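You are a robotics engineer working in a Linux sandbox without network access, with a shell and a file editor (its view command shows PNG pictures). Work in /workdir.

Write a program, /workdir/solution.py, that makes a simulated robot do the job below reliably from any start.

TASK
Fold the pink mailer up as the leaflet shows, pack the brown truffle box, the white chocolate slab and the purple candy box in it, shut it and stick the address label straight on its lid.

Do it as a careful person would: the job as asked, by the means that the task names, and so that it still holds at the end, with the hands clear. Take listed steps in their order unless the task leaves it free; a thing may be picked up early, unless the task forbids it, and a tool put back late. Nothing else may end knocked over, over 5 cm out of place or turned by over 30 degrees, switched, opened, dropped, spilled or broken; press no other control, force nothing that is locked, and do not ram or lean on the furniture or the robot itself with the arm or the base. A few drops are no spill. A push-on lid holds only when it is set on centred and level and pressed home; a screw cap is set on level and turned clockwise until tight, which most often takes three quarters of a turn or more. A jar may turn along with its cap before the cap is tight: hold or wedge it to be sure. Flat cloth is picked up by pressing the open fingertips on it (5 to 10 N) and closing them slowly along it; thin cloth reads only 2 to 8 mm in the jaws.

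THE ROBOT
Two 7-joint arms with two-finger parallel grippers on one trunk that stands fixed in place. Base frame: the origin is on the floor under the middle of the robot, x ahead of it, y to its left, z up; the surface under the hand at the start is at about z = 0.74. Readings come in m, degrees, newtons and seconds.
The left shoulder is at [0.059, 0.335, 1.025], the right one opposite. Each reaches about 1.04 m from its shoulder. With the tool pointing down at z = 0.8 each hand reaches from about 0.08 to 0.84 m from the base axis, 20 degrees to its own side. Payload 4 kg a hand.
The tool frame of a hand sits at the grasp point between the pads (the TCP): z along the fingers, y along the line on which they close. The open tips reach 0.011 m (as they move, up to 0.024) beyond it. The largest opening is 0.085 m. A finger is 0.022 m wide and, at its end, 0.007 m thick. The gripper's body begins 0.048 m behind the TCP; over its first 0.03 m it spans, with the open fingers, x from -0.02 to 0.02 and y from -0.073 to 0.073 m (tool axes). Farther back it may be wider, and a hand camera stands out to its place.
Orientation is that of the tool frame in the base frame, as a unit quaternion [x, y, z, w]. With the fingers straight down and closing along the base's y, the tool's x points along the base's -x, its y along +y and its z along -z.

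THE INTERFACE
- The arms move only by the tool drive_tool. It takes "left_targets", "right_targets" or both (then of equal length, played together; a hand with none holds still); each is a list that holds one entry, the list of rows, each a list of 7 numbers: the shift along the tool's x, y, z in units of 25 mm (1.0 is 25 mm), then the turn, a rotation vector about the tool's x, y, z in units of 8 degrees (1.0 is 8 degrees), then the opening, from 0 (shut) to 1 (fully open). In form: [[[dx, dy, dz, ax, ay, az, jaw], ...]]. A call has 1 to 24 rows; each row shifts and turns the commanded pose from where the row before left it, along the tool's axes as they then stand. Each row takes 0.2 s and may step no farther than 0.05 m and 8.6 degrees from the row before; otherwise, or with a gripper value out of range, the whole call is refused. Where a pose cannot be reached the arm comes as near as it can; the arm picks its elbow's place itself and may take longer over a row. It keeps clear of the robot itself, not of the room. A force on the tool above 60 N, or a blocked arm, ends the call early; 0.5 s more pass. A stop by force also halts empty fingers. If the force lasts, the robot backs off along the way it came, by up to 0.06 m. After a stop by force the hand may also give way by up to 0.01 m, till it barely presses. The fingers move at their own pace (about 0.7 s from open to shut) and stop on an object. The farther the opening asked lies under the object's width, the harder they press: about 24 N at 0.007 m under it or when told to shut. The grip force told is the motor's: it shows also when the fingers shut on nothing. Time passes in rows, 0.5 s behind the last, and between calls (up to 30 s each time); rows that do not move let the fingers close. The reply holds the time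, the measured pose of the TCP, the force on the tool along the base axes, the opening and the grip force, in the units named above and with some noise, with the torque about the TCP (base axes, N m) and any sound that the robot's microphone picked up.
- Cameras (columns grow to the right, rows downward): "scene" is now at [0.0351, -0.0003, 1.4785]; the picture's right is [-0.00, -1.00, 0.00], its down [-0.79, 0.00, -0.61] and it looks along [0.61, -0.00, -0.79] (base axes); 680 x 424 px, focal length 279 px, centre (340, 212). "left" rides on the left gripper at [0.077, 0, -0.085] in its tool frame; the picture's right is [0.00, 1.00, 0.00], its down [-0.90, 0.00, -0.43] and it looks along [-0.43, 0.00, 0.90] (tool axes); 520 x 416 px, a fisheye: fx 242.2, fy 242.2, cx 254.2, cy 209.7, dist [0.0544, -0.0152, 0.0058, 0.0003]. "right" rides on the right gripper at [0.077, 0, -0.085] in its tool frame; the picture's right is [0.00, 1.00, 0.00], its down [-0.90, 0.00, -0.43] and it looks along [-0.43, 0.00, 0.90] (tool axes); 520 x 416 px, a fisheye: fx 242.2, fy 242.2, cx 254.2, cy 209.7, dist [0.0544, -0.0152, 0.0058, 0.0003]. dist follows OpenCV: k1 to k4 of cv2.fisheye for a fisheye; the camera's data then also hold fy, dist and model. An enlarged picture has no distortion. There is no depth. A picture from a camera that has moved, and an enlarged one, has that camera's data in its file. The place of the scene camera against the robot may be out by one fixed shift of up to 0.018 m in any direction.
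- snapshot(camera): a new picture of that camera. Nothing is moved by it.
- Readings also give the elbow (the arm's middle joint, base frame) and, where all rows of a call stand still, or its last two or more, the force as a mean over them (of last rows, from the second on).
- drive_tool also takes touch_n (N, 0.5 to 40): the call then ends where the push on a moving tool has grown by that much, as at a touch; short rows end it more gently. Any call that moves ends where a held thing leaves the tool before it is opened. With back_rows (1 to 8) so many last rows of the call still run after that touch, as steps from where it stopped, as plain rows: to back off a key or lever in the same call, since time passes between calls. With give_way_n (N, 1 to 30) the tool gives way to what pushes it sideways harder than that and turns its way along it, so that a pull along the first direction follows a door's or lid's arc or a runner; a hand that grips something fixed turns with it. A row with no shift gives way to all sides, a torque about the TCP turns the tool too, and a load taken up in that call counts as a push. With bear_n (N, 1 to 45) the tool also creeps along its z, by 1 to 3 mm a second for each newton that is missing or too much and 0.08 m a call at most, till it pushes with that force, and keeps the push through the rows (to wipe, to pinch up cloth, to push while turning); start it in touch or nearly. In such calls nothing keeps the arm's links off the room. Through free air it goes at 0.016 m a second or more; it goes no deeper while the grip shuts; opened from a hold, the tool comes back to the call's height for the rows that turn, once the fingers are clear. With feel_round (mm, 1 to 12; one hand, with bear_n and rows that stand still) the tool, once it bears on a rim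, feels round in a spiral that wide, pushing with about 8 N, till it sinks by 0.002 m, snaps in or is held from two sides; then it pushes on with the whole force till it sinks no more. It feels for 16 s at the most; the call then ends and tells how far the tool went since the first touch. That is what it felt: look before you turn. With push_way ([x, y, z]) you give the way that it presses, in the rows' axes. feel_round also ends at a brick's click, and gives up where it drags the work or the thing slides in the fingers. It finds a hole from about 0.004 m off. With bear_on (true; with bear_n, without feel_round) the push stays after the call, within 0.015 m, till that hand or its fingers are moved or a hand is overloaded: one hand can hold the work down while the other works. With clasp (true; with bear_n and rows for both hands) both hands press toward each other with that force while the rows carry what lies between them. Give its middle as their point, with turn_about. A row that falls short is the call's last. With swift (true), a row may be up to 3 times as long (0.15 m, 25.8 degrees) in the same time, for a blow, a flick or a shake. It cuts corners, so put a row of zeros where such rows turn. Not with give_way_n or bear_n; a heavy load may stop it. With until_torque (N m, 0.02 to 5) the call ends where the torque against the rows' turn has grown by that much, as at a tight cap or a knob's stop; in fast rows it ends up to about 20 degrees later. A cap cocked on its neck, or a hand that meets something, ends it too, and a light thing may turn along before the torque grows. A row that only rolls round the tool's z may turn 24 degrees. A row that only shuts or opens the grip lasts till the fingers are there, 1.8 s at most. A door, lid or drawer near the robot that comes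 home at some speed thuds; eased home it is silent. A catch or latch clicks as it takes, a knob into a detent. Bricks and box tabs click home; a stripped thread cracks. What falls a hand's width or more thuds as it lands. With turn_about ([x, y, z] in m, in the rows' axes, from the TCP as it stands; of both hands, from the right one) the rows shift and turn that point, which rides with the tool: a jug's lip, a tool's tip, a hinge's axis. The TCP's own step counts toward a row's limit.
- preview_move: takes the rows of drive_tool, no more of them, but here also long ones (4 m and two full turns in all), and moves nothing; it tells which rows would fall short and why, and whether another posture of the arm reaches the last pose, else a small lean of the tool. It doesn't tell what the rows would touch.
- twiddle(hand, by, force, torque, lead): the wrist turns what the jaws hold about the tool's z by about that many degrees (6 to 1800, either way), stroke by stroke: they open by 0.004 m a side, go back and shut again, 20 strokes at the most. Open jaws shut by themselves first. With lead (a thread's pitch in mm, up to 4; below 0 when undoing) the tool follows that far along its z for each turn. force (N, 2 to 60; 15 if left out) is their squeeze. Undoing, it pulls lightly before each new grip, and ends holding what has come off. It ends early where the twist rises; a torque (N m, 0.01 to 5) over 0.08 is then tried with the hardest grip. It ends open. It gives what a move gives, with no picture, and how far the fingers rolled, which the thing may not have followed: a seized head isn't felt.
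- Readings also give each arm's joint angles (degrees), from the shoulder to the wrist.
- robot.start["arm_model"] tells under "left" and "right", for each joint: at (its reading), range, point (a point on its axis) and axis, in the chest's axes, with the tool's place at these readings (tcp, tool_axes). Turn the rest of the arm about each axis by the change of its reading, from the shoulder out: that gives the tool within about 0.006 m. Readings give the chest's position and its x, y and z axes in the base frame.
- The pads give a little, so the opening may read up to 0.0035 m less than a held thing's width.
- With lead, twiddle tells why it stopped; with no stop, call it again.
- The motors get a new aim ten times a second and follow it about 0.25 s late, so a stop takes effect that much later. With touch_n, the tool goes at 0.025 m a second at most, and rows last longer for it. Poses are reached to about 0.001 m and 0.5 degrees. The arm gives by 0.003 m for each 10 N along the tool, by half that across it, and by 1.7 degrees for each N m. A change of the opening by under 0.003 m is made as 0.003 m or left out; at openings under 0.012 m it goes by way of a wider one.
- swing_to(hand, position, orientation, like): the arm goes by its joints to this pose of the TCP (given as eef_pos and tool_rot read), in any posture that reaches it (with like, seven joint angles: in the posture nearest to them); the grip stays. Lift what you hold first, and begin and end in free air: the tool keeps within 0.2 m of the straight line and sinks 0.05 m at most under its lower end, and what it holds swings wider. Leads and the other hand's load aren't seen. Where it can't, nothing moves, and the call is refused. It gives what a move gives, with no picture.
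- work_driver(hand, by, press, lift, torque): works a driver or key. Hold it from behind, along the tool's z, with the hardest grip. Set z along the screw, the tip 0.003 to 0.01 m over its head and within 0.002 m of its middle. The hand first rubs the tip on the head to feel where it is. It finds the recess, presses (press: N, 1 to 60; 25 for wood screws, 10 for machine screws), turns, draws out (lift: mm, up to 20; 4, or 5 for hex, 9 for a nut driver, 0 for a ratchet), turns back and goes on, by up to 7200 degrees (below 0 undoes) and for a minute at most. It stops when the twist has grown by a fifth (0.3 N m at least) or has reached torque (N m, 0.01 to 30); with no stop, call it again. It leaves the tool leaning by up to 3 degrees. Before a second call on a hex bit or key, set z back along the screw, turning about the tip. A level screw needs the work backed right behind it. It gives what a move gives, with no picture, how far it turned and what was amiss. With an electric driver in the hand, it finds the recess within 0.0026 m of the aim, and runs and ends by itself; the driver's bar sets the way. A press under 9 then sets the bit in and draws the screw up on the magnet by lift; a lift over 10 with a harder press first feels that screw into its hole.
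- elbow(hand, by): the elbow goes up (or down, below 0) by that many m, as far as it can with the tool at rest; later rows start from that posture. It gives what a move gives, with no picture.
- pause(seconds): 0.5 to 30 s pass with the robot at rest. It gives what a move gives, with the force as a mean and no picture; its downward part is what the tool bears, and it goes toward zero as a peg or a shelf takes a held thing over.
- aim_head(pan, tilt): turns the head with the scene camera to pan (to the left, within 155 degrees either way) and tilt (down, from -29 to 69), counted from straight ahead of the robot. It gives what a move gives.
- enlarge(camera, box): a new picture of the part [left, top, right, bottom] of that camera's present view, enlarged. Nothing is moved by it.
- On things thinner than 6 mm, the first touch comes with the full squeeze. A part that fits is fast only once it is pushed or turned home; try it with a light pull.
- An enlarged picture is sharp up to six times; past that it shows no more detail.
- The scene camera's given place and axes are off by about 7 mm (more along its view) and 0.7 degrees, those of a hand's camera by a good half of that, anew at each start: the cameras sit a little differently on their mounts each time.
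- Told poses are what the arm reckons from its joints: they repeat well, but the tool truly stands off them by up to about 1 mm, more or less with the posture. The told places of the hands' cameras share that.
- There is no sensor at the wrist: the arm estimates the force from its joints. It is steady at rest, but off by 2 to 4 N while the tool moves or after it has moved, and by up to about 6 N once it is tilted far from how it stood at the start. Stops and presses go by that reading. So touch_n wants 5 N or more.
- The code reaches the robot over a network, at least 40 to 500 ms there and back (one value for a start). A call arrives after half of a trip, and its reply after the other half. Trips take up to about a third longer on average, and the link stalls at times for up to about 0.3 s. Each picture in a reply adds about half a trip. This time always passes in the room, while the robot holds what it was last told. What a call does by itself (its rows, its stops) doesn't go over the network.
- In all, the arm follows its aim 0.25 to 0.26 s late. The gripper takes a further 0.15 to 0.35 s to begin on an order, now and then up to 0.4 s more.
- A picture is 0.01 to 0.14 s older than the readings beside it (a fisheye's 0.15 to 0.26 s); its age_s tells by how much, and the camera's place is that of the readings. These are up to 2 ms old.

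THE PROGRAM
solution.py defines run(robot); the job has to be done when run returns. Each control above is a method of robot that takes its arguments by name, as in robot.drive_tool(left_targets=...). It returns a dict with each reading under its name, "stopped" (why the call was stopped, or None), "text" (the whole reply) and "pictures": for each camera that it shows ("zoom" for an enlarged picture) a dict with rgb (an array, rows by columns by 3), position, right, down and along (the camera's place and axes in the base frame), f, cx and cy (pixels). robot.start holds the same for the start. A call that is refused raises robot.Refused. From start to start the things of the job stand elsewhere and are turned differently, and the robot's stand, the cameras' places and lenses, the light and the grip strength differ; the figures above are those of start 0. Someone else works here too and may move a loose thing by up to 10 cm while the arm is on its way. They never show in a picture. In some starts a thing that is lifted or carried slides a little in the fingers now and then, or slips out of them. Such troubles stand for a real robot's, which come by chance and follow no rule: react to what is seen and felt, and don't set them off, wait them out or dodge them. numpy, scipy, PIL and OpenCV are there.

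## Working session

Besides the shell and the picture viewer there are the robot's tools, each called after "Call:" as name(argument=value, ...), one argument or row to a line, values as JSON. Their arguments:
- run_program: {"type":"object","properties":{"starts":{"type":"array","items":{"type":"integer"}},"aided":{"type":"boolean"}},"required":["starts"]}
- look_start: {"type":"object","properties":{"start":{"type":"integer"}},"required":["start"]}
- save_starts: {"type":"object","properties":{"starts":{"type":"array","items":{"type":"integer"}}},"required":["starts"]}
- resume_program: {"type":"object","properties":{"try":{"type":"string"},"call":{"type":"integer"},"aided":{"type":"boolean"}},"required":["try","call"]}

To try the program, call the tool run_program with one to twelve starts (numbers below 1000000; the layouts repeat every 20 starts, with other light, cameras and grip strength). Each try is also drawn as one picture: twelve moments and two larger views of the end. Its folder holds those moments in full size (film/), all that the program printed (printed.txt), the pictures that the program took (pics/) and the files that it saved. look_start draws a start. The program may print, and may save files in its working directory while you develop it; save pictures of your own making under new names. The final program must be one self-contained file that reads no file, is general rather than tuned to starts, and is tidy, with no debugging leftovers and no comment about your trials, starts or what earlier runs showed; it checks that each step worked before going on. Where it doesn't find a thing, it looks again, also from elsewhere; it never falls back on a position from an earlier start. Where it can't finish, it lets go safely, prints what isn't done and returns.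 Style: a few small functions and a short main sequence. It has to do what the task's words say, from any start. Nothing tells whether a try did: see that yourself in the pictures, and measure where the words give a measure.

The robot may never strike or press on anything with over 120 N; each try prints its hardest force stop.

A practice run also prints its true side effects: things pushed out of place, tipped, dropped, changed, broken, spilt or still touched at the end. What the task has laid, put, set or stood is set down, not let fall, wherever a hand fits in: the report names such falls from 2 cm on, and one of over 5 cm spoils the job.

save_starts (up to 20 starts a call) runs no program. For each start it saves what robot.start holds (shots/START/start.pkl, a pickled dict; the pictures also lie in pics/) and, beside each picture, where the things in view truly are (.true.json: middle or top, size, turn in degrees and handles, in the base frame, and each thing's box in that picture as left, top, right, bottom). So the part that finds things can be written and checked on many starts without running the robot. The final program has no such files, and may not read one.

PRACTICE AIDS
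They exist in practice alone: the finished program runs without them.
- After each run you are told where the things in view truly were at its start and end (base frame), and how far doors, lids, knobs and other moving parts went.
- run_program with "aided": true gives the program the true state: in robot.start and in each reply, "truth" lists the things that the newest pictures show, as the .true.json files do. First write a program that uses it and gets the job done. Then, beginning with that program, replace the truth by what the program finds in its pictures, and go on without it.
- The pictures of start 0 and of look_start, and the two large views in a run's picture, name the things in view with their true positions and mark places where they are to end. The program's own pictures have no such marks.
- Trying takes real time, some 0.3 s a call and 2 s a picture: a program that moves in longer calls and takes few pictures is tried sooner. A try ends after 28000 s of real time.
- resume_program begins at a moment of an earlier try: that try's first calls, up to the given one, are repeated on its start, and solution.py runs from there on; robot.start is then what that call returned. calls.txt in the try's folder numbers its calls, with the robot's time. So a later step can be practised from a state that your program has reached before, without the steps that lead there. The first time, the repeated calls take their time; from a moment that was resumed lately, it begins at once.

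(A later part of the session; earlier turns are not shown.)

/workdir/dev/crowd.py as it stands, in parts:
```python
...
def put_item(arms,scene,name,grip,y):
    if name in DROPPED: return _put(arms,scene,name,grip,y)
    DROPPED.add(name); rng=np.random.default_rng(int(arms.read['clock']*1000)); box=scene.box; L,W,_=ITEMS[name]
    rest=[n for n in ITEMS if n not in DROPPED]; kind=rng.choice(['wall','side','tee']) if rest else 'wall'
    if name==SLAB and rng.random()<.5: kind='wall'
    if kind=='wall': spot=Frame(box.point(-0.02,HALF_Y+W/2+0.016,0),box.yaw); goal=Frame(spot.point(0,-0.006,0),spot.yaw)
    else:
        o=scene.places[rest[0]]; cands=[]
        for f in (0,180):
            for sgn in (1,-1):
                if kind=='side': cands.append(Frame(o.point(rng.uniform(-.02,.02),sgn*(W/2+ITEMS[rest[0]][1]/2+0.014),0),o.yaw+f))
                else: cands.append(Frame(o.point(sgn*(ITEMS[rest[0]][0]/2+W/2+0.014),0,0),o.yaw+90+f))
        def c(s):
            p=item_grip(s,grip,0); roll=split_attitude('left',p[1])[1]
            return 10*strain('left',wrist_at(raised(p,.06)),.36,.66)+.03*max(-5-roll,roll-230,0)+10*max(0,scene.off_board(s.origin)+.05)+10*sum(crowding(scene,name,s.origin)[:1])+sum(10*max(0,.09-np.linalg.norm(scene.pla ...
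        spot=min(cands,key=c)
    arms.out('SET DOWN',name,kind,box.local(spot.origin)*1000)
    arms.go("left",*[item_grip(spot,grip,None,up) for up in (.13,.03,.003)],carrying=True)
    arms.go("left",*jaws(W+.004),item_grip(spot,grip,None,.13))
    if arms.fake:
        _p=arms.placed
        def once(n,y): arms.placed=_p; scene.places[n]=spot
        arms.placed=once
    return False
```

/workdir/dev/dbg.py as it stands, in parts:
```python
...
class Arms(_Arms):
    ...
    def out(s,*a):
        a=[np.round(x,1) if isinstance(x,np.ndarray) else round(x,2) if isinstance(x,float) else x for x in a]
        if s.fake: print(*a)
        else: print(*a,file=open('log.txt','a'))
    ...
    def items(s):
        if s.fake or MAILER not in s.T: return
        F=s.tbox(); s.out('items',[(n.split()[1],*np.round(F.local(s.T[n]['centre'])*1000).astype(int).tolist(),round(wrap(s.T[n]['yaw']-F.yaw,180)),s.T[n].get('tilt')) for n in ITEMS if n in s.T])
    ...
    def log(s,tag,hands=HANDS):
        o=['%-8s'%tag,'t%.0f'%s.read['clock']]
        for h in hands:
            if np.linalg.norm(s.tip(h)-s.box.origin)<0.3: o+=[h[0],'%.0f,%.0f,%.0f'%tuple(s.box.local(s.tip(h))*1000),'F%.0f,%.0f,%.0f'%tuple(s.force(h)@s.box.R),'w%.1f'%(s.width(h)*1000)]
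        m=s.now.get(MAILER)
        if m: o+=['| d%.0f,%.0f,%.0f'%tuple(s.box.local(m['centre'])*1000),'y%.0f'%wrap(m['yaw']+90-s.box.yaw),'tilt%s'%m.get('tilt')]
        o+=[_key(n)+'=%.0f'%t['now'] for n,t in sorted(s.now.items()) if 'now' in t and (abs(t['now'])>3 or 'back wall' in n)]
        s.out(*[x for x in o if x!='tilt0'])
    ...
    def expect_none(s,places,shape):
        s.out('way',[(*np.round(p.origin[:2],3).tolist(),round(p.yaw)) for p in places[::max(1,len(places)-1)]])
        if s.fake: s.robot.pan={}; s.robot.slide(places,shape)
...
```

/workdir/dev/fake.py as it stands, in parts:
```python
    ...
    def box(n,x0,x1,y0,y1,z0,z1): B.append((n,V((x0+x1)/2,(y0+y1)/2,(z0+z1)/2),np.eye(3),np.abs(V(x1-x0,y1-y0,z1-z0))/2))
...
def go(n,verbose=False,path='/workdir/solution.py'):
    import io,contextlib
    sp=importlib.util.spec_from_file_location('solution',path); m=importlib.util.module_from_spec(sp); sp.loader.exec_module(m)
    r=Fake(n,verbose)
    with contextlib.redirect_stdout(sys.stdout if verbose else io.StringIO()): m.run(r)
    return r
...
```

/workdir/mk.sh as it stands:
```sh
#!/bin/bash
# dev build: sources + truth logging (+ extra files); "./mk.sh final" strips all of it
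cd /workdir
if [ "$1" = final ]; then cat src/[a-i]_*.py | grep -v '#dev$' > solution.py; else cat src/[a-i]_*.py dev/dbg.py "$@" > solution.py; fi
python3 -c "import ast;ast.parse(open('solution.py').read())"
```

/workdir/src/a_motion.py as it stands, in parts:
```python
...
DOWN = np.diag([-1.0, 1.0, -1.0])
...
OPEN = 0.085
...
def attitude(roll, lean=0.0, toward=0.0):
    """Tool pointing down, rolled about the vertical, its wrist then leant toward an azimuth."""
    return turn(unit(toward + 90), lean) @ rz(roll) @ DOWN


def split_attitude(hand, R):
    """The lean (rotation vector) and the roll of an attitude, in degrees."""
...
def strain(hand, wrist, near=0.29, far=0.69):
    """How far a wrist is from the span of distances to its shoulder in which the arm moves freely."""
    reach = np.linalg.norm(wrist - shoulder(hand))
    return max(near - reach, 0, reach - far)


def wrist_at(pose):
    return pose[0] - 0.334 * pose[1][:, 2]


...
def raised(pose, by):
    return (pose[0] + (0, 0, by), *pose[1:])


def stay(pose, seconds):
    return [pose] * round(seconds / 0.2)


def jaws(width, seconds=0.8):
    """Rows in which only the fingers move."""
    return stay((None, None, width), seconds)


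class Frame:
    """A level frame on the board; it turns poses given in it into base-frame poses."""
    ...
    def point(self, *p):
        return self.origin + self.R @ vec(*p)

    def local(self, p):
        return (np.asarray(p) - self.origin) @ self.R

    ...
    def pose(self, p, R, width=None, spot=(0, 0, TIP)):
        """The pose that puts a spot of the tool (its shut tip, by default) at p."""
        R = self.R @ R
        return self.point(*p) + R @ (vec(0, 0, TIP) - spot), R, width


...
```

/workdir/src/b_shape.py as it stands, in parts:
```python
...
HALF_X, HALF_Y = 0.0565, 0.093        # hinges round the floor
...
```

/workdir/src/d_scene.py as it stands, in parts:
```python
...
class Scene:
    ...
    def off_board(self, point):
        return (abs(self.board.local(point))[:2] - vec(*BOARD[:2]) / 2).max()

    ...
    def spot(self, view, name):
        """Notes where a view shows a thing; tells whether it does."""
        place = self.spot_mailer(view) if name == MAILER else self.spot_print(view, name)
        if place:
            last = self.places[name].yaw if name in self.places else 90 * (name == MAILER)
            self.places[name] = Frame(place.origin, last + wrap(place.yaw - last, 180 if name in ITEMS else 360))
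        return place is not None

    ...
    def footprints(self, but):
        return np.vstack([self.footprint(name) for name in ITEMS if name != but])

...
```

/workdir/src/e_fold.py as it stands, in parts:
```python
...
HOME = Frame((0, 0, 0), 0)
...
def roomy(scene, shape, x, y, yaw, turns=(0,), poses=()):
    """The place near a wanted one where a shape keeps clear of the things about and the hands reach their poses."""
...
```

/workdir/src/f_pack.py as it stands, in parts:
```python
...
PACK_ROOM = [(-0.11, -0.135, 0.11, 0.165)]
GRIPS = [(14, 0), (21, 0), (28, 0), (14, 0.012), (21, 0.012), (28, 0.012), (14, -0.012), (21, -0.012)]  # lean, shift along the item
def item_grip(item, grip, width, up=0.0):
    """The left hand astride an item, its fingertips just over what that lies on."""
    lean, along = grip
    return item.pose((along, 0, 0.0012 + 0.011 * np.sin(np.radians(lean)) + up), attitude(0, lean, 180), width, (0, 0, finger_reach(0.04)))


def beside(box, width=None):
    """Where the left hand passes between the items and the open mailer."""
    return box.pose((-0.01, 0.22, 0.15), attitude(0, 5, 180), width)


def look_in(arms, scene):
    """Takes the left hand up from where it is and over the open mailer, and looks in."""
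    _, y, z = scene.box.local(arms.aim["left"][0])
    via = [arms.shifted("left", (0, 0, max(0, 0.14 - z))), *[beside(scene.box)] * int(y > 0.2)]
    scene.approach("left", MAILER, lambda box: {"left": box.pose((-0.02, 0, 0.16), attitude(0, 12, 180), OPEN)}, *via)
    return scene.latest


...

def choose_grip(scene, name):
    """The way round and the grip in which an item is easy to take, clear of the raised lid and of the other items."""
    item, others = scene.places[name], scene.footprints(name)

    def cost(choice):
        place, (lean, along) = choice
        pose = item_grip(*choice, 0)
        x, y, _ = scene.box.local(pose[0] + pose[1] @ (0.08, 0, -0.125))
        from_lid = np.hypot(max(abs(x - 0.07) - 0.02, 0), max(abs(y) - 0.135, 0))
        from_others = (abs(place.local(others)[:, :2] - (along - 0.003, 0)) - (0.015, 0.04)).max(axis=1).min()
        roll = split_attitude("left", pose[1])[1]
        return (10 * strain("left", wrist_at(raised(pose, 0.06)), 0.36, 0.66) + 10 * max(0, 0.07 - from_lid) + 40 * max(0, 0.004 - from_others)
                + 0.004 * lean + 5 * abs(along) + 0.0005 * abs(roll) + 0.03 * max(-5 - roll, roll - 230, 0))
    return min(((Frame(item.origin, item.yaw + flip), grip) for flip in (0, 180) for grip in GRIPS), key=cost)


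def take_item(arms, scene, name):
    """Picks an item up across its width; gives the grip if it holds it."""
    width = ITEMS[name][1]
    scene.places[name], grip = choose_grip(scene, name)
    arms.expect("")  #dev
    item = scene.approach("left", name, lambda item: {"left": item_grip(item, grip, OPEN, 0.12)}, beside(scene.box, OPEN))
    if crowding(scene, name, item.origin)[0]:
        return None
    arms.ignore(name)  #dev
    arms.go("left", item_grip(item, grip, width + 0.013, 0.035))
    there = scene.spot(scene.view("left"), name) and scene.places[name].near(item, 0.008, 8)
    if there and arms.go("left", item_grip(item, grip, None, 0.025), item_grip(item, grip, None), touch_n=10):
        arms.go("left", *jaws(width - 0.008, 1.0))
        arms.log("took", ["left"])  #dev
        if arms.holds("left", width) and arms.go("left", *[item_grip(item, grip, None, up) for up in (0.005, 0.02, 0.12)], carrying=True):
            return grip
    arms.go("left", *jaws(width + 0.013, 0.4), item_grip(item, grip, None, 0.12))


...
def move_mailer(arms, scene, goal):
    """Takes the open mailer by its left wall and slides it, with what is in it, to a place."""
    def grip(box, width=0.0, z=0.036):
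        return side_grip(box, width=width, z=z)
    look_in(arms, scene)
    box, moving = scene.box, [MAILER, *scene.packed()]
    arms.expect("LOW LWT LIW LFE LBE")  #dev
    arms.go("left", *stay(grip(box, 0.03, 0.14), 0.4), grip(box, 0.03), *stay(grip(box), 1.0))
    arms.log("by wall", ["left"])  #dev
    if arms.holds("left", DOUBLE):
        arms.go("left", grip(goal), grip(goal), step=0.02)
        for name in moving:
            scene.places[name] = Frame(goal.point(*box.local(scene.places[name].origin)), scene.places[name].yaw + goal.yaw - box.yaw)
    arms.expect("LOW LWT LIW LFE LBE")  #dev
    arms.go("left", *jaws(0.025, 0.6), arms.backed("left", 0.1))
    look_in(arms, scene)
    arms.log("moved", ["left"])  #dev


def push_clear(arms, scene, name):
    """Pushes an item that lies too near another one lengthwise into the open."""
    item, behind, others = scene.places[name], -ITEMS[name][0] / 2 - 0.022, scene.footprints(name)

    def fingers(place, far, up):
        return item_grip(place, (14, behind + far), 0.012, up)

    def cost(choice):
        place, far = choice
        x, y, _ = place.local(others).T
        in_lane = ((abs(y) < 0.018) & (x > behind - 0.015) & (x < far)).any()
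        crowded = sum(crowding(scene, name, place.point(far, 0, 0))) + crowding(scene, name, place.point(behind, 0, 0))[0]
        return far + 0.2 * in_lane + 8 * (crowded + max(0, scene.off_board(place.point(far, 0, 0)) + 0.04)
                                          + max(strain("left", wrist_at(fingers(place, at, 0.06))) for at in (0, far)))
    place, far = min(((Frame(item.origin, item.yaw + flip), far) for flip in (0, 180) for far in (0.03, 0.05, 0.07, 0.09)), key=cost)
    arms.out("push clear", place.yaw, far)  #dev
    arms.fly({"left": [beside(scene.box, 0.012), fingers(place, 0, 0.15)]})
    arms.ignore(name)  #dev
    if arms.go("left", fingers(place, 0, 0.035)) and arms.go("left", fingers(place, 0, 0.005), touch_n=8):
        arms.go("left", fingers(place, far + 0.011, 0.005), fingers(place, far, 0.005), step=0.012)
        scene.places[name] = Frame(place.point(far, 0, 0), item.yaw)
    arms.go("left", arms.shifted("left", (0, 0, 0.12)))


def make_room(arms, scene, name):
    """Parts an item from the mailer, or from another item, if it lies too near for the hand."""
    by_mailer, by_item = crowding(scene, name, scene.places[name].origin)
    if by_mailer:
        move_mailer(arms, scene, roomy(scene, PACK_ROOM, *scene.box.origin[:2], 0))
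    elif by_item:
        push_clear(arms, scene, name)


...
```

```bash
cd /workdir; python3 - <<'E'
p='src/f_pack.py'; s=open(p).read()
a=s.index('def choose_grip('); b=s.index('def take_item')
s=s[:a]+'''def awkward(scene, pose):
    """How hard a pose is for the left hand: by its reach, its roll and its camera's nearness to the raised lid."""
    x, y, _ = scene.box.local(pose[0] + pose[1] @ (0.08, 0, -0.125))
    from_lid = np.hypot(max(abs(x - 0.07) - 0.02, 0), max(abs(y) - 0.135, 0))
    roll = split_attitude("left", pose[1])[1]
    return (10 * strain("left", wrist_at(raised(pose, 0.06)), 0.36, 0.66) + 10 * max(0, 0.07 - from_lid)
            + 0.0005 * abs(roll) + 0.03 * max(-5 - roll, roll - 230, 0))


def ways_round(item):
    return [Frame(item.origin, item.yaw + flip) for flip in (0, 180)]


def choose_grip(scene, name):
    """The way round and the grip in which an item is easy to take, clear of the other items."""
    others = scene.footprints(name)

    def cost(choice):
        place, (lean, along) = choice
        from_others = (abs(place.local(others)[:, :2] - (along - 0.003, 0)) - (0.015, 0.04)).max(axis=1).min()
        return awkward(scene, item_grip(*choice, 0)) + 40 * max(0, 0.004 - from_others) + 0.004 * lean + 5 * abs(along)
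    return min(((place, grip) for place in ways_round(scene.places[name]) for grip in GRIPS), key=cost)


'''+s[b:]
a=s.index('        return far + 0.2 * in_lane'); b=s.index('    arms.out("push clear"')
s=s[:a]+'''        return (far + 0.2 * in_lane + 8 * crowded + 8 * max(0, scene.off_board(place.point(far, 0, 0)) + 0.04)
                + max(awkward(scene, fingers(place, at, 0)) for at in (0, far)))
    place, far = min(((place, far) for place in ways_round(item) for far in (0.03, 0.05, 0.07, 0.09)), key=cost)
'''+s[b:]
s=s.replace('''def look_in(arms, scene):''','''def over(box):
    return box.pose((-0.02, 0, 0.16), attitude(0, 12, 180), OPEN)


def look_in(arms, scene):''')
s=s.replace('''lambda box: {"left": box.pose((-0.02, 0, 0.16), attitude(0, 12, 180), OPEN)}''','''lambda box: {"left": over(box)}''')
s=s.replace('roomy(scene, PACK_ROOM, *scene.box.origin[:2], 0))','roomy(scene, PACK_ROOM, *scene.box.origin[:2], 0, poses=[("left", over(HOME))]))')
s=s.replace('''    arms.log("by wall", ["left"])  #dev
''','''    arms.log("by wall", ["left"])  #dev
    arms.expect_none([box, goal], [(-0.06, -0.135, 0.06, 0.093)])  #dev
''')
open(p,'w').write(s)
p='dev/crowd.py'; s=open(p).read()
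s=s.replace('''    arms.out('SET DOWN',name,kind,box.local(spot.origin)*1000)
    arms.go("left",*[item_grip(spot,grip,None,up) for up in (.13,.03,.003)],carrying=True)
    arms.go("left",*jaws(W+.004),item_grip(spot,grip,None,.13))
''','''    arms.out('SET DOWN',name,kind,box.local(spot.origin)*1000)
    if kind=='wall':
        far=Frame(box.point(-0.02,.168,0),box.yaw)
        arms.go("left",beside(box),*[item_grip(far,grip,None,up) for up in (.13,.03,.003)],carrying=True)
        arms.go("left",*jaws(W+.008),item_grip(far,grip,None,.05))
        f=lambda y,z: box.pose((-0.02,y,z),attitude(0,10,90),0)
        arms.go("left",*stay(f(.21,.05),.6),f(.21,.008),f(HALF_Y+W+.012+rng.uniform(0,.012),.008),f(.2,.01),f(.2,.14),step=.015)
    else:
        arms.go("left",*[item_grip(spot,grip,None,up) for up in (.13,.03,.003)],carrying=True)
        arms.go("left",*jaws(W+.004),item_grip(spot,grip,None,.13))
''')
open(p,'w').write(s)
E
./mk.sh dev/crowd.py; time python3 dev/fake.py all 2>&1 | grep -v "^fold_box\|^raise_\|^shut\|^stick\|^take_edge\|^fold_side\|^take_lid\|^tuck\|^sweep\|^fetch" | head -60
```

```text
time [514, 527, 515, 503, 509, 524, 520, 527, 507, 525, 509, 521, 528, 510, 508, 505, 522, 512, 520, 519]
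pack_item:1220/put_item:1635 | left tip-purple candy box -8 [7, 0, 1, 17, 2, 6, 9, 13]
pack_item:1219/take_item:1093 | left tip-purple candy box -7 [17, 0, 18, 9, 1]
pack_item:1220/put_item:1636 | left tip-white chocolate slab -1 [5, 4, 7, 18, 9, 8, 16, 1, 12, 2, 19, 17, 6, 11]
make_room:1211/push_clear:1199 | left cam-TF -2 [1]
make_room:1211/push_clear:1199 | left cam-L -5 [1]
make_room:1211/push_clear:1199 | left cam-LLW -14 [1]
pack_item:1219/take_item:1093 | left tip-white chocolate slab -5 [5, 17, 11, 6, 4, 19, 2, 18, 9]
pack_item:1219/take_item:1087 | left j7 margin 0 [19, 2]
make_room:1209/move_mailer:1170 | card-label feeder 5 [3, 5, 7, 11, 14, 18, 12]
pack_item:1219/take_item:1087 | left tip-LLW -1 [3]
pack:1248/move_mailer:1170 | card-label feeder 5 [5, 7, 11, 18, 12]
make_room:1211/push_clear:1200 | left tip-purple candy box -9 [7]
make_room:1211/push_clear:1202 | left link-LLW 1 [16]
real	2m36.672s
user	5m8.060s
sys	0m0.275s
```

```bash
cd /workdir; ./mk.sh dev/crowd.py
```

```text
(no output)
```

Call:
run_program(
  starts=[60,63,65,66,69,71,72,74,77,78],
  aided=true,
)

```text
start 60: the program ran to its end; ended at 637 s after 279 calls; force stops 0; side effects: none; picture: runs/052_start60/film.png
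truly, at the start (base frame, m): pink mailer middle [0.515, -0.07, 0.749], turned -90.0 degrees; brown truffle box middle [0.516, 0.278, 0.757], turned -104.0 degrees; pink mailer inside top [0.519, -0.07, 0.751], turned -90.0 degrees; white chocolate slab middle [0.74, 0.191, 0.756], turned -23.0 degrees; purple candy box middle [0.744, 0.277, 0.757], turned 39.0 degrees; address label middle [0.563, -0.39, 0.824], turned -90.0 degrees; pink mailer right front ear middle [0.428, -0.185, 0.749], turned to -0.0 degrees (shut 90.0, open 0.0); pink mailer right outer wall middle [0.515, -0.195, 0.749], turned to 0.0 degrees (shut 90.0, open 0.0); pink mailer right wall top middle [0.515, -0.23, 0.749], turned to -0.0 degrees (shut 90.0, open 0.0); pink mailer right inner wall middle [0.515, -0.264, 0.749], turned to -0.0 degrees (shut 90.0, open 0.0); pink mailer left inner wall middle [0.515, 0.124, 0.749], turned to -0.0 degrees (shut 90.0, open 0.0); pink mailer front wall middle [0.427, -0.07, 0.749], turned to 0.0 degrees (shut 90.0, open 0.0); pink mailer left wall top middle [0.515, 0.09, 0.749], turned to -0.0 degrees (shut 90.0, open 0.0); pink mailer left front ear middle [0.428, 0.045, 0.749], turned to -0.0 degrees (shut 90.0, open 0.0); pink mailer left outer wall middle [0.515, 0.055, 0.749], turned to 0.0 degrees (shut 90.0, open 0.0); pink mailer right back ear middle [0.602, -0.185, 0.749], turned to 0.0 degrees (shut 90.0, open 0.0)
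truly, at the end (base frame, m): pink mailer inside top [0.482, -0.067, 0.751], turned -86.0 degrees; address label middle [0.482, -0.087, 0.812], turned -83.0 degrees; label feeder middle [0.622, -0.39, 0.785], turned -90.0 degrees; pink mailer right wall top middle [0.484, -0.157, 0.812], turned to 92.0 degrees (shut 90.0, open 0.0); pink mailer right outer wall middle [0.485, -0.161, 0.781], turned to 89.6 degrees (shut 90.0, open 0.0); pink mailer right lid wing middle [0.485, -0.149, 0.787], turned to 89.0 degrees (shut 90.0, open 0.0); pink mailer right inner wall middle [0.484, -0.153, 0.781], turned to 87.3 degrees (shut 90.0, open 0.0); red checked napkin middle [0.793, 0.463, 0.76], its own corners [[0.688, 0.487, 0.741], [0.743, 0.412, 0.741], [0.754, 0.384, 0.741], [0.904, 0.533, 0.741]], 26% lying open; pink mailer lid middle [0.478, -0.067, 0.81], turned to 91.5 degrees (shut 90.0, open 0.0); pink mailer back wall middle [0.534, -0.063, 0.781], turned to 90.9 degrees (shut 90.0, open 0.0); pink mailer front wall middle [0.421, -0.071, 0.781], turned to 89.3 degrees (shut 90.0, open 0.0); pink mailer tuck flap middle [0.424, -0.071, 0.78], turned to 88.1 degrees (shut 90.0, open 0.0); pink t-shirt middle [0.766, -0.629, 0.772], its own corners (two of the hem, then the upper outer ends) [[0.771, -0.708, 0.741], [0.762, -0.636, 0.741], [0.864, -0.579, 0.741], [0.689, -0.683, 0.741]], the middle of its top edge [0.788, -0.545, 0.745], 20% lying open; pink mailer left wall top middle [0.471, 0.023, 0.813], turned to 88.0 degrees (shut 90.0, open 0.0); parcel board middle [0.611, -0.07, 0.744], turned -90.0 degrees
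truly, parts that move: pink mailer right front ear turns from 90 (shut) to 0 (open) degrees: -0 at the start, -0 to 158.3 on the way, 89.5 at the end; pink mailer right outer wall turns from 90 (shut) to 0 (open) degrees: 0 at the start, -0.1 to 90.4 on the way, 89.6 at the end; pink mailer right wall top turns from 90 (shut) to 0 (open) degrees: -0 at the start, -0 to 98.7 on the way, 92 at the end; pink mailer right inner wall turns from 90 (shut) to 0 (open) degrees: -0 at the start, -0 to 108.9 on the way, 87.3 at the end; pink mailer left inner wall turns from 90 (shut) to 0 (open) degrees: -0 at the start, -0 to 109.8 on the way, 91.4 at the end; pink mailer front wall turns from 90 (shut) to 0 (open) degrees: 0 at the start, 0 to 89.7 on the way, 89.3 at the end; pink mailer left wall top turns from 90 (shut) to 0 (open) degrees: -0 at the start, -0 to 98.5 on the way, 88 at the end; pink mailer left front ear turns from 90 (shut) to 0 (open) degrees: -0 at the start, -0 to 159.9 on the way, 89.5 at the end

start 63: the program ran to its end; ended at 580 s after 267 calls; force stops 0; side effects: none; picture: runs/052_start63/film.png
truly, at the start (base frame, m): pink mailer middle [0.415, -0.12, 0.749], turned -90.0 degrees; brown truffle box middle [0.339, 0.172, 0.757], turned 94.0 degrees; pink mailer inside top [0.419, -0.12, 0.751], turned -90.0 degrees; white chocolate slab middle [0.629, 0.175, 0.756], turned 21.0 degrees; purple candy box middle [0.425, 0.246, 0.757], turned 91.0 degrees; address label middle [0.463, -0.44, 0.824], turned -90.0 degrees; pink mailer right back ear middle [0.502, -0.235, 0.749], turned to 0.0 degrees (shut 90.0, open 0.0); pink mailer right outer wall middle [0.415, -0.245, 0.749], turned to 0.0 degrees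 (shut 90.0, open 0.0); pink mailer right wall top middle [0.415, -0.28, 0.749], turned to -0.0 degrees (shut 90.0, open 0.0); pink mailer right lid wing middle [0.59, -0.225, 0.749], turned to 0.0 degrees (shut 90.0, open 0.0); pink mailer right inner wall middle [0.415, -0.314, 0.749], turned to -0.0 degrees (shut 90.0, open 0.0); pink mailer back wall middle [0.503, -0.12, 0.749], turned to -0.0 degrees (shut 90.0, open 0.0); parcel board middle [0.51, -0.12, 0.744], turned -90.0 degrees; pink mailer left inner wall middle [0.415, 0.074, 0.749], turned to -0.0 degrees (shut 90.0, open 0.0); label feeder middle [0.521, -0.44, 0.785], turned -90.0 degrees; pink mailer lid middle [0.59, -0.12, 0.749], turned to 0.0 degrees (shut 90.0, open 0.0)
truly, at the end (base frame, m): pink mailer inside top [0.481, -0.111, 0.751], turned -87.0 degrees; address label middle [0.483, -0.132, 0.812], turned -86.0 degrees; label feeder middle [0.521, -0.44, 0.785], turned -90.0 degrees; pink mailer right wall top middle [0.483, -0.202, 0.812], turned to 92.5 degrees (shut 90.0, open 0.0); pink mailer right outer wall middle [0.483, -0.205, 0.781], turned to 89.6 degrees (shut 90.0, open 0.0); pink mailer right lid wing middle [0.483, -0.194, 0.787], turned to 89.0 degrees (shut 90.0, open 0.0); red checked napkin middle [0.693, 0.413, 0.76], its own corners [[0.588, 0.437, 0.741], [0.643, 0.362, 0.741], [0.654, 0.334, 0.741], [0.804, 0.483, 0.741]], 26% lying open; pink mailer right inner wall middle [0.482, -0.198, 0.781], turned to 86.8 degrees (shut 90.0, open 0.0); pink mailer lid middle [0.478, -0.112, 0.81], turned to 91.5 degrees (shut 90.0, open 0.0); pink mailer back wall middle [0.533, -0.108, 0.781], turned to 90.9 degrees (shut 90.0, open 0.0); pink mailer tuck flap middle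 [0.424, -0.115, 0.78], turned to 88.1 degrees (shut 90.0, open 0.0); pink mailer front wall middle [0.42, -0.115, 0.781], turned to 89.3 degrees (shut 90.0, open 0.0); parcel board middle [0.51, -0.12, 0.744], turned -90.0 degrees; pink t-shirt middle [0.666, -0.679, 0.772], its own corners (two of the hem, then the upper outer ends) [[0.671, -0.758, 0.741], [0.662, -0.686, 0.741], [0.764, -0.629, 0.741], [0.589, -0.733, 0.741]], the middle of its top edge [0.688, -0.595, 0.745], 20% lying open; pink mailer left wall top middle [0.472, -0.022, 0.813], turned to 89.5 degrees (shut 90.0, open 0.0)
truly, parts that move: pink mailer right back ear turns from 90 (shut) to 0 (open) degrees: 0 at the start, -38.9 to 169.8 on the way, 89.5 at the end; pink mailer right outer wall turns from 90 (shut) to 0 (open) degrees: 0 at the start, 0 to 90.3 on the way, 89.6 at the end; pink mailer right wall top turns from 90 (shut) to 0 (open) degrees: -0 at the start, -0 to 98.8 on the way, 92.5 at the end; pink mailer right lid wing turns from 90 (shut) to 0 (open) degrees: 0 at the start, 0 to 113.4 on the way, 89 at the end; pink mailer right inner wall turns from 90 (shut) to 0 (open) degrees: -0 at the start, -0 to 109.4 on the way, 86.8 at the end; pink mailer back wall turns from 90 (shut) to 0 (open) degrees: -0 at the start, -0 to 162.4 on the way, 90.9 at the end; pink mailer left inner wall turns from 90 (shut) to 0 (open) degrees: -0 at the start, -0 to 109.8 on the way, 89.8 at the end; pink mailer lid turns from 90 (shut) to 0 (open) degrees: 0 at the start, -1.1 to 91.5 on the way, 91.5 at the end

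start 65: the program ran to its end; ended at 676 s after 290 calls; force stops 0; side effects: none; picture: runs/052_start65/film.png
truly, at the start (base frame, m): pink mailer middle [0.444, -0.004, 0.749], turned -55.0 degrees; brown truffle box middle [0.341, 0.3, 0.757], turned 160.0 degrees; pink mailer inside top [0.447, -0.002, 0.751], turned -55.0 degrees; white chocolate slab middle [0.49, 0.341, 0.756], turned 120.0 degrees; purple candy box middle [0.613, 0.343, 0.757], turned 141.0 degrees; address label middle [0.463, -0.34, 0.824], turned -90.0 degrees; pink mailer right front ear middle [0.44, -0.148, 0.749], turned to -0.0 degrees (shut 90.0, open 0.0); pink mailer right outer wall middle [0.516, -0.106, 0.749], turned to 0.0 degrees (shut 90.0, open 0.0); pink mailer front wall middle [0.372, -0.055, 0.749], turned to 0.0 degrees (shut 90.0, open 0.0); pink mailer right wall top middle [0.536, -0.134, 0.749], turned to -0.0 degrees (shut 90.0, open 0.0); parcel board middle [0.51, -0.02, 0.744], turned -90.0 degrees; pink mailer right inner wall middle [0.556, -0.162, 0.749], turned to -0.0 degrees (shut 90.0, open 0.0); pink mailer right back ear middle [0.581, -0.048, 0.749], turned to 0.0 degrees (shut 90.0, open 0.0); pink mailer back wall middle [0.516, 0.047, 0.749], turned to -0.0 degrees (shut 90.0, open 0.0); pink mailer left lid wing middle [0.526, 0.183, 0.749], turned to 0.0 degrees (shut 90.0, open 0.0); pink mailer left back ear middle [0.448, 0.14, 0.749], turned to 0.0 degrees (shut 90.0, open 0.0)
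truly, at the end (base frame, m): pink mailer inside top [0.48, -0.024, 0.751], turned -87.0 degrees; address label middle [0.486, -0.044, 0.812], turned -85.0 degrees; label feeder middle [0.522, -0.34, 0.785], turned -90.0 degrees; red checked napkin middle [0.693, 0.513, 0.76], its own corners [[0.588, 0.537, 0.741], [0.643, 0.462, 0.741], [0.654, 0.434, 0.741], [0.804, 0.583, 0.741]], 26% lying open; pink t-shirt middle [0.666, -0.579, 0.772], its own corners (two of the hem, then the upper outer ends) [[0.671, -0.658, 0.741], [0.662, -0.586, 0.741], [0.764, -0.529, 0.741], [0.589, -0.633, 0.741]], the middle of its top edge [0.688, -0.495, 0.745], 20% lying open; pink mailer right wall top middle [0.48, -0.114, 0.812], turned to 91.7 degrees (shut 90.0, open 0.0); pink mailer right outer wall middle [0.481, -0.117, 0.781], turned to 89.6 degrees (shut 90.0, open 0.0); pink mailer right lid wing middle [0.481, -0.106, 0.787], turned to 89.0 degrees (shut 90.0, open 0.0); pink mailer right inner wall middle [0.48, -0.11, 0.781], turned to 87.6 degrees (shut 90.0, open 0.0); pink mailer left wall top middle [0.471, 0.066, 0.813], turned to 87.7 degrees (shut 90.0, open 0.0); pink mailer left outer wall middle [0.471, 0.07, 0.781], turned to 89.6 degrees (shut 90.0, open 0.0); pink mailer left inner wall middle [0.472, 0.062, 0.782], turned to 91.6 degrees (shut 90.0, open 0.0); pink mailer lid middle [0.476, -0.024, 0.81], turned to 91.5 degrees (shut 90.0, open 0.0)
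truly, parts that move: pink mailer right front ear turns from 90 (shut) to 0 (open) degrees: -0 at the start, -0 to 158.7 on the way, 89.5 at the end; pink mailer right outer wall turns from 90 (shut) to 0 (open) degrees: 0 at the start, 0 to 90.4 on the way, 89.6 at the end; pink mailer front wall turns from 90 (shut) to 0 (open) degrees: 0 at the start, 0 to 90 on the way, 89.4 at the end; pink mailer right wall top turns from 90 (shut) to 0 (open) degrees: -0 at the start, -0 to 98.4 on the way, 91.7 at the end; pink mailer right inner wall turns from 90 (shut) to 0 (open) degrees: -0 at the start, -0 to 109.2 on the way, 87.6 at the end; pink mailer right back ear turns from 90 (shut) to 0 (open) degrees: 0 at the start, -39.9 to 170.4 on the way, 89.5 at the end; pink mailer back wall turns from 90 (shut) to 0 (open) degrees: -0 at the start, -0.1 to 162.6 on the way, 90.9 at the end; pink mailer left lid wing turns from 90 (shut) to 0 (open) degrees: 0 at the start, 0 to 172 on the way, 103.3 at the end

start 66: the program ran to its end; ended at 606 s after 275 calls; force stops 0; side effects: none; picture: runs/052_start66/film.png
truly, at the start (base frame, m): pink mailer middle [0.415, -0.02, 0.749], turned -90.0 degrees; brown truffle box middle [0.648, 0.333, 0.757], turned 59.0 degrees; pink mailer inside top [0.419, -0.02, 0.751], turned -90.0 degrees; white chocolate slab middle [0.507, 0.316, 0.756], turned 74.0 degrees; purple candy box middle [0.401, 0.367, 0.757], turned -123.0 degrees; address label middle [0.463, -0.34, 0.824], turned -90.0 degrees; pink mailer right back ear middle [0.502, -0.135, 0.749], turned to 0.0 degrees (shut 90.0, open 0.0); pink mailer right lid wing middle [0.59, -0.125, 0.749], turned to 0.0 degrees (shut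 90.0, open 0.0); pink mailer left inner wall middle [0.415, 0.174, 0.749], turned to -0.0 degrees (shut 90.0, open 0.0); pink mailer back wall middle [0.503, -0.02, 0.749], turned to -0.0 degrees (shut 90.0, open 0.0); pink mailer left wall top middle [0.415, 0.14, 0.749], turned to -0.0 degrees (shut 90.0, open 0.0); pink mailer right outer wall middle [0.415, -0.145, 0.749], turned to 0.0 degrees (shut 90.0, open 0.0); parcel board middle [0.51, -0.02, 0.744], turned -90.0 degrees; pink mailer lid middle [0.589, -0.02, 0.749], turned to 0.0 degrees (shut 90.0, open 0.0); pink mailer right wall top middle [0.415, -0.18, 0.749], turned to -0.0 degrees (shut 90.0, open 0.0); pink mailer right inner wall middle [0.415, -0.214, 0.749], turned to -0.0 degrees (shut 90.0, open 0.0)
truly, at the end (base frame, m): pink mailer inside top [0.482, -0.015, 0.751], turned -87.0 degrees; address label middle [0.484, -0.034, 0.812], turned -86.0 degrees; label feeder middle [0.521, -0.34, 0.785], turned -90.0 degrees; red checked napkin middle [0.693, 0.513, 0.76], its own corners [[0.588, 0.537, 0.741], [0.643, 0.462, 0.741], [0.654, 0.434, 0.741], [0.804, 0.583, 0.741]], 26% lying open; pink t-shirt middle [0.666, -0.579, 0.772], its own corners (two of the hem, then the upper outer ends) [[0.671, -0.658, 0.741], [0.662, -0.586, 0.741], [0.764, -0.529, 0.741], [0.589, -0.633, 0.741]], the middle of its top edge [0.688, -0.495, 0.745], 20% lying open; pink mailer right wall top middle [0.482, -0.105, 0.812], turned to 90.6 degrees (shut 90.0, open 0.0); pink mailer right outer wall middle [0.483, -0.108, 0.781], turned to 89.6 degrees (shut 90.0, open 0.0); pink mailer right lid wing middle [0.483, -0.097, 0.787], turned to 89.0 degrees (shut 90.0, open 0.0); pink mailer right inner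 wall middle [0.482, -0.101, 0.781], turned to 88.7 degrees (shut 90.0, open 0.0); pink mailer left wall top middle [0.473, 0.075, 0.813], turned to 87.8 degrees (shut 90.0, open 0.0); pink mailer left outer wall middle [0.472, 0.079, 0.781], turned to 89.6 degrees (shut 90.0, open 0.0); pink mailer left inner wall middle [0.473, 0.071, 0.782], turned to 91.5 degrees (shut 90.0, open 0.0); pink mailer lid middle [0.478, -0.015, 0.81], turned to 91.5 degrees (shut 90.0, open 0.0)
truly, parts that move: pink mailer right back ear turns from 90 (shut) to 0 (open) degrees: 0 at the start, -39.2 to 171.3 on the way, 89.5 at the end; pink mailer right lid wing turns from 90 (shut) to 0 (open) degrees: 0 at the start, 0 to 111.7 on the way, 89 at the end; pink mailer left inner wall turns from 90 (shut) to 0 (open) degrees: -0 at the start, -0 to 109.1 on the way, 91.5 at the end; pink mailer back wall turns from 90 (shut) to 0 (open) degrees: -0 at the start, -0 to 162.5 on the way, 90.9 at the end; pink mailer left wall top turns from 90 (shut) to 0 (open) degrees: -0 at the start, -0.3 to 98.8 on the way, 87.8 at the end; pink mailer right outer wall turns from 90 (shut) to 0 (open) degrees: 0 at the start, 0 to 90 on the way, 89.6 at the end; pink mailer lid turns from 90 (shut) to 0 (open) degrees: 0 at the start, -1 to 91.5 on the way, 91.5 at the end; pink mailer right wall top turns from 90 (shut) to 0 (open) degrees: -0 at the start, -0 to 98.5 on the way, 90.6 at the end

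start 69: the program ran to its end; ended at 448 s after 219 calls; force stops 0; side effects: none; picture: runs/052_start69/film.png
truly, at the start (base frame, m): pink mailer middle [0.549, -0.051, 0.749], turned 0.0 degrees; brown truffle box middle [0.639, 0.343, 0.757], turned 98.0 degrees; pink mailer inside top [0.549, -0.047, 0.751], turned 0.0 degrees; white chocolate slab middle [0.476, 0.308, 0.756], turned -105.0 degrees; purple candy box middle [0.374, 0.26, 0.757], turned 17.0 degrees; address label middle [0.513, -0.34, 0.824], turned -90.0 degrees; pink mailer tuck flap middle [0.547, 0.206, 0.749], turned to 0.0 degrees (shut 90.0, open 0.0); pink mailer left lid wing middle [0.443, 0.123, 0.749], turned to 0.0 degrees (shut 90.0, open 0.0); pink mailer lid middle [0.548, 0.123, 0.749], turned to 0.0 degrees (shut 90.0, open 0.0); pink mailer left outer wall middle [0.424, -0.052, 0.749], turned to -0.0 degrees (shut 90.0, open 0.0); pink mailer left front ear middle [0.435, -0.138, 0.749], turned to -0.0 degrees (shut 90.0, open 0.0); pink mailer left wall top middle [0.389, -0.052, 0.749], turned to -0.0 degrees (shut 90.0, open 0.0); pink mailer left inner wall middle [0.355, -0.052, 0.749], turned to -0.0 degrees (shut 90.0, open 0.0); pink mailer right lid wing middle [0.653, 0.125, 0.749], turned to 0.0 degrees (shut 90.0, open 0.0); pink mailer front wall middle [0.55, -0.139, 0.749], turned to 0.0 degrees (shut 90.0, open 0.0); pink mailer left back ear middle [0.433, 0.035, 0.749], turned to 0.0 degrees (shut 90.0, open 0.0)
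truly, at the end (base frame, m): pink mailer middle [0.383, -0.169, 0.749], turned -90.0 degrees; brown truffle box middle [0.383, -0.226, 0.76], turned 0.0 degrees; pink mailer inside top [0.387, -0.169, 0.751], turned -90.0 degrees; white chocolate slab middle [0.449, 0.032, 0.756], turned 180.0 degrees; purple candy box middle [0.375, 0.26, 0.757], turned 17.0 degrees; address label middle [0.514, -0.34, 0.823], turned -90.0 degrees; pink mailer right lid wing middle [0.44, -0.275, 0.868], turned to 0.1 degrees (shut 90.0, open 0.0); pink mailer tuck flap middle [0.436, -0.169, 0.95], turned to 10.9 degrees (shut 90.0, open 0.0); label feeder middle [0.572, -0.34, 0.785], turned -90.0 degrees; pink mailer lid middle [0.441, -0.169, 0.867], turned to -0.0 degrees (shut 90.0, open 0.0); pink mailer right wall top middle [0.383, -0.259, 0.812], turned to 91.0 degrees (shut 90.0, open 0.0); pink mailer right outer wall middle [0.383, -0.263, 0.781], turned to 89.6 degrees (shut 90.0, open 0.0); pink mailer right inner wall middle [0.383, -0.256, 0.781], turned to 88.4 degrees (shut 90.0, open 0.0); pink mailer back wall middle [0.44, -0.169, 0.781], turned to 89.4 degrees (shut 90.0, open 0.0); red checked napkin middle [0.743, 0.513, 0.76], its own corners [[0.638, 0.536, 0.741], [0.693, 0.462, 0.741], [0.704, 0.433, 0.741], [0.855, 0.583, 0.741]], 26% lying open; pink t-shirt middle [0.716, -0.579, 0.772], its own corners (two of the hem, then the upper outer ends) [[0.72, -0.658, 0.741], [0.712, -0.586, 0.741], [0.814, -0.53, 0.741], [0.639, -0.634, 0.741]], the middle of its top edge [0.738, -0.495, 0.745], 20% lying open
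truly, parts that move: pink mailer tuck flap turns from 90 (shut) to 0 (open) degrees: 0 at the start, -0.6 to 44.4 on the way, 10.9 at the end; pink mailer left lid wing turns from 90 (shut) to 0 (open) degrees: 0 at the start, 0 to 0.2 on the way, 0.1 at the end; pink mailer lid turns from 90 (shut) to 0 (open) degrees: 0 at the start, -0.7 to 6.2 on the way, -0 at the end; pink mailer left outer wall turns from 90 (shut) to 0 (open) degrees: -0 at the start, -4.6 to 90.2 on the way, 89.6 at the end; pink mailer left front ear turns from 90 (shut) to 0 (open) degrees: -0 at the start, -0 to 160.1 on the way, 89.5 at the end; pink mailer left wall top turns from 90 (shut) to 0 (open) degrees: -0 at the start, -0.4 to 98.9 on the way, 87.9 at the end; pink mailer left inner wall turns from 90 (shut) to 0 (open) degrees: -0 at the start, -0 to 109.1 on the way, 91.4 at the end; pink mailer right lid wing turns from 90 (shut) to 0 (open) degrees: 0 at the start, 0 to 0.1 on the way, 0.1 at the end
Stopped: the white chocolate slab cannot be got into the mailer. Not done: pack it, shut it, stick the label on.

start 71: the program ran to its end; ended at 641 s after 259 calls; force stops 0; side effects: none; picture: runs/052_start71/film.png
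truly, at the start (base frame, m): pink mailer middle [0.426, -0.143, 0.749], turned -50.0 degrees; brown truffle box middle [0.445, 0.264, 0.757], turned 51.0 degrees; pink mailer inside top [0.429, -0.14, 0.751], turned -50.0 degrees; white chocolate slab middle [0.294, 0.257, 0.756], turned -83.0 degrees; purple candy box middle [0.598, 0.162, 0.757], turned 147.0 degrees; address label middle [0.413, -0.44, 0.824], turned -90.0 degrees; pink mailer right outer wall middle [0.506, -0.239, 0.749], turned to 0.0 degrees (shut 90.0, open 0.0); pink mailer right front ear middle [0.433, -0.287, 0.749], turned to -0.0 degrees (shut 90.0, open 0.0); pink mailer right wall top middle [0.528, -0.266, 0.749], turned to -0.0 degrees (shut 90.0, open 0.0); pink mailer right inner wall middle [0.55, -0.292, 0.749], turned to -0.0 degrees (shut 90.0, open 0.0); label feeder middle [0.471, -0.44, 0.785], turned -90.0 degrees; pink mailer left lid wing middle [0.493, 0.05, 0.749], turned to 0.0 degrees (shut 90.0, open 0.0); pink mailer right back ear middle [0.566, -0.176, 0.749], turned to 0.0 degrees (shut 90.0, open 0.0); pink mailer front wall middle [0.359, -0.199, 0.749], turned to 0.0 degrees (shut 90.0, open 0.0); pink mailer left back ear middle [0.419, 0.001, 0.749], turned to 0.0 degrees (shut 90.0, open 0.0); parcel board middle [0.46, -0.12, 0.744], turned -90.0 degrees
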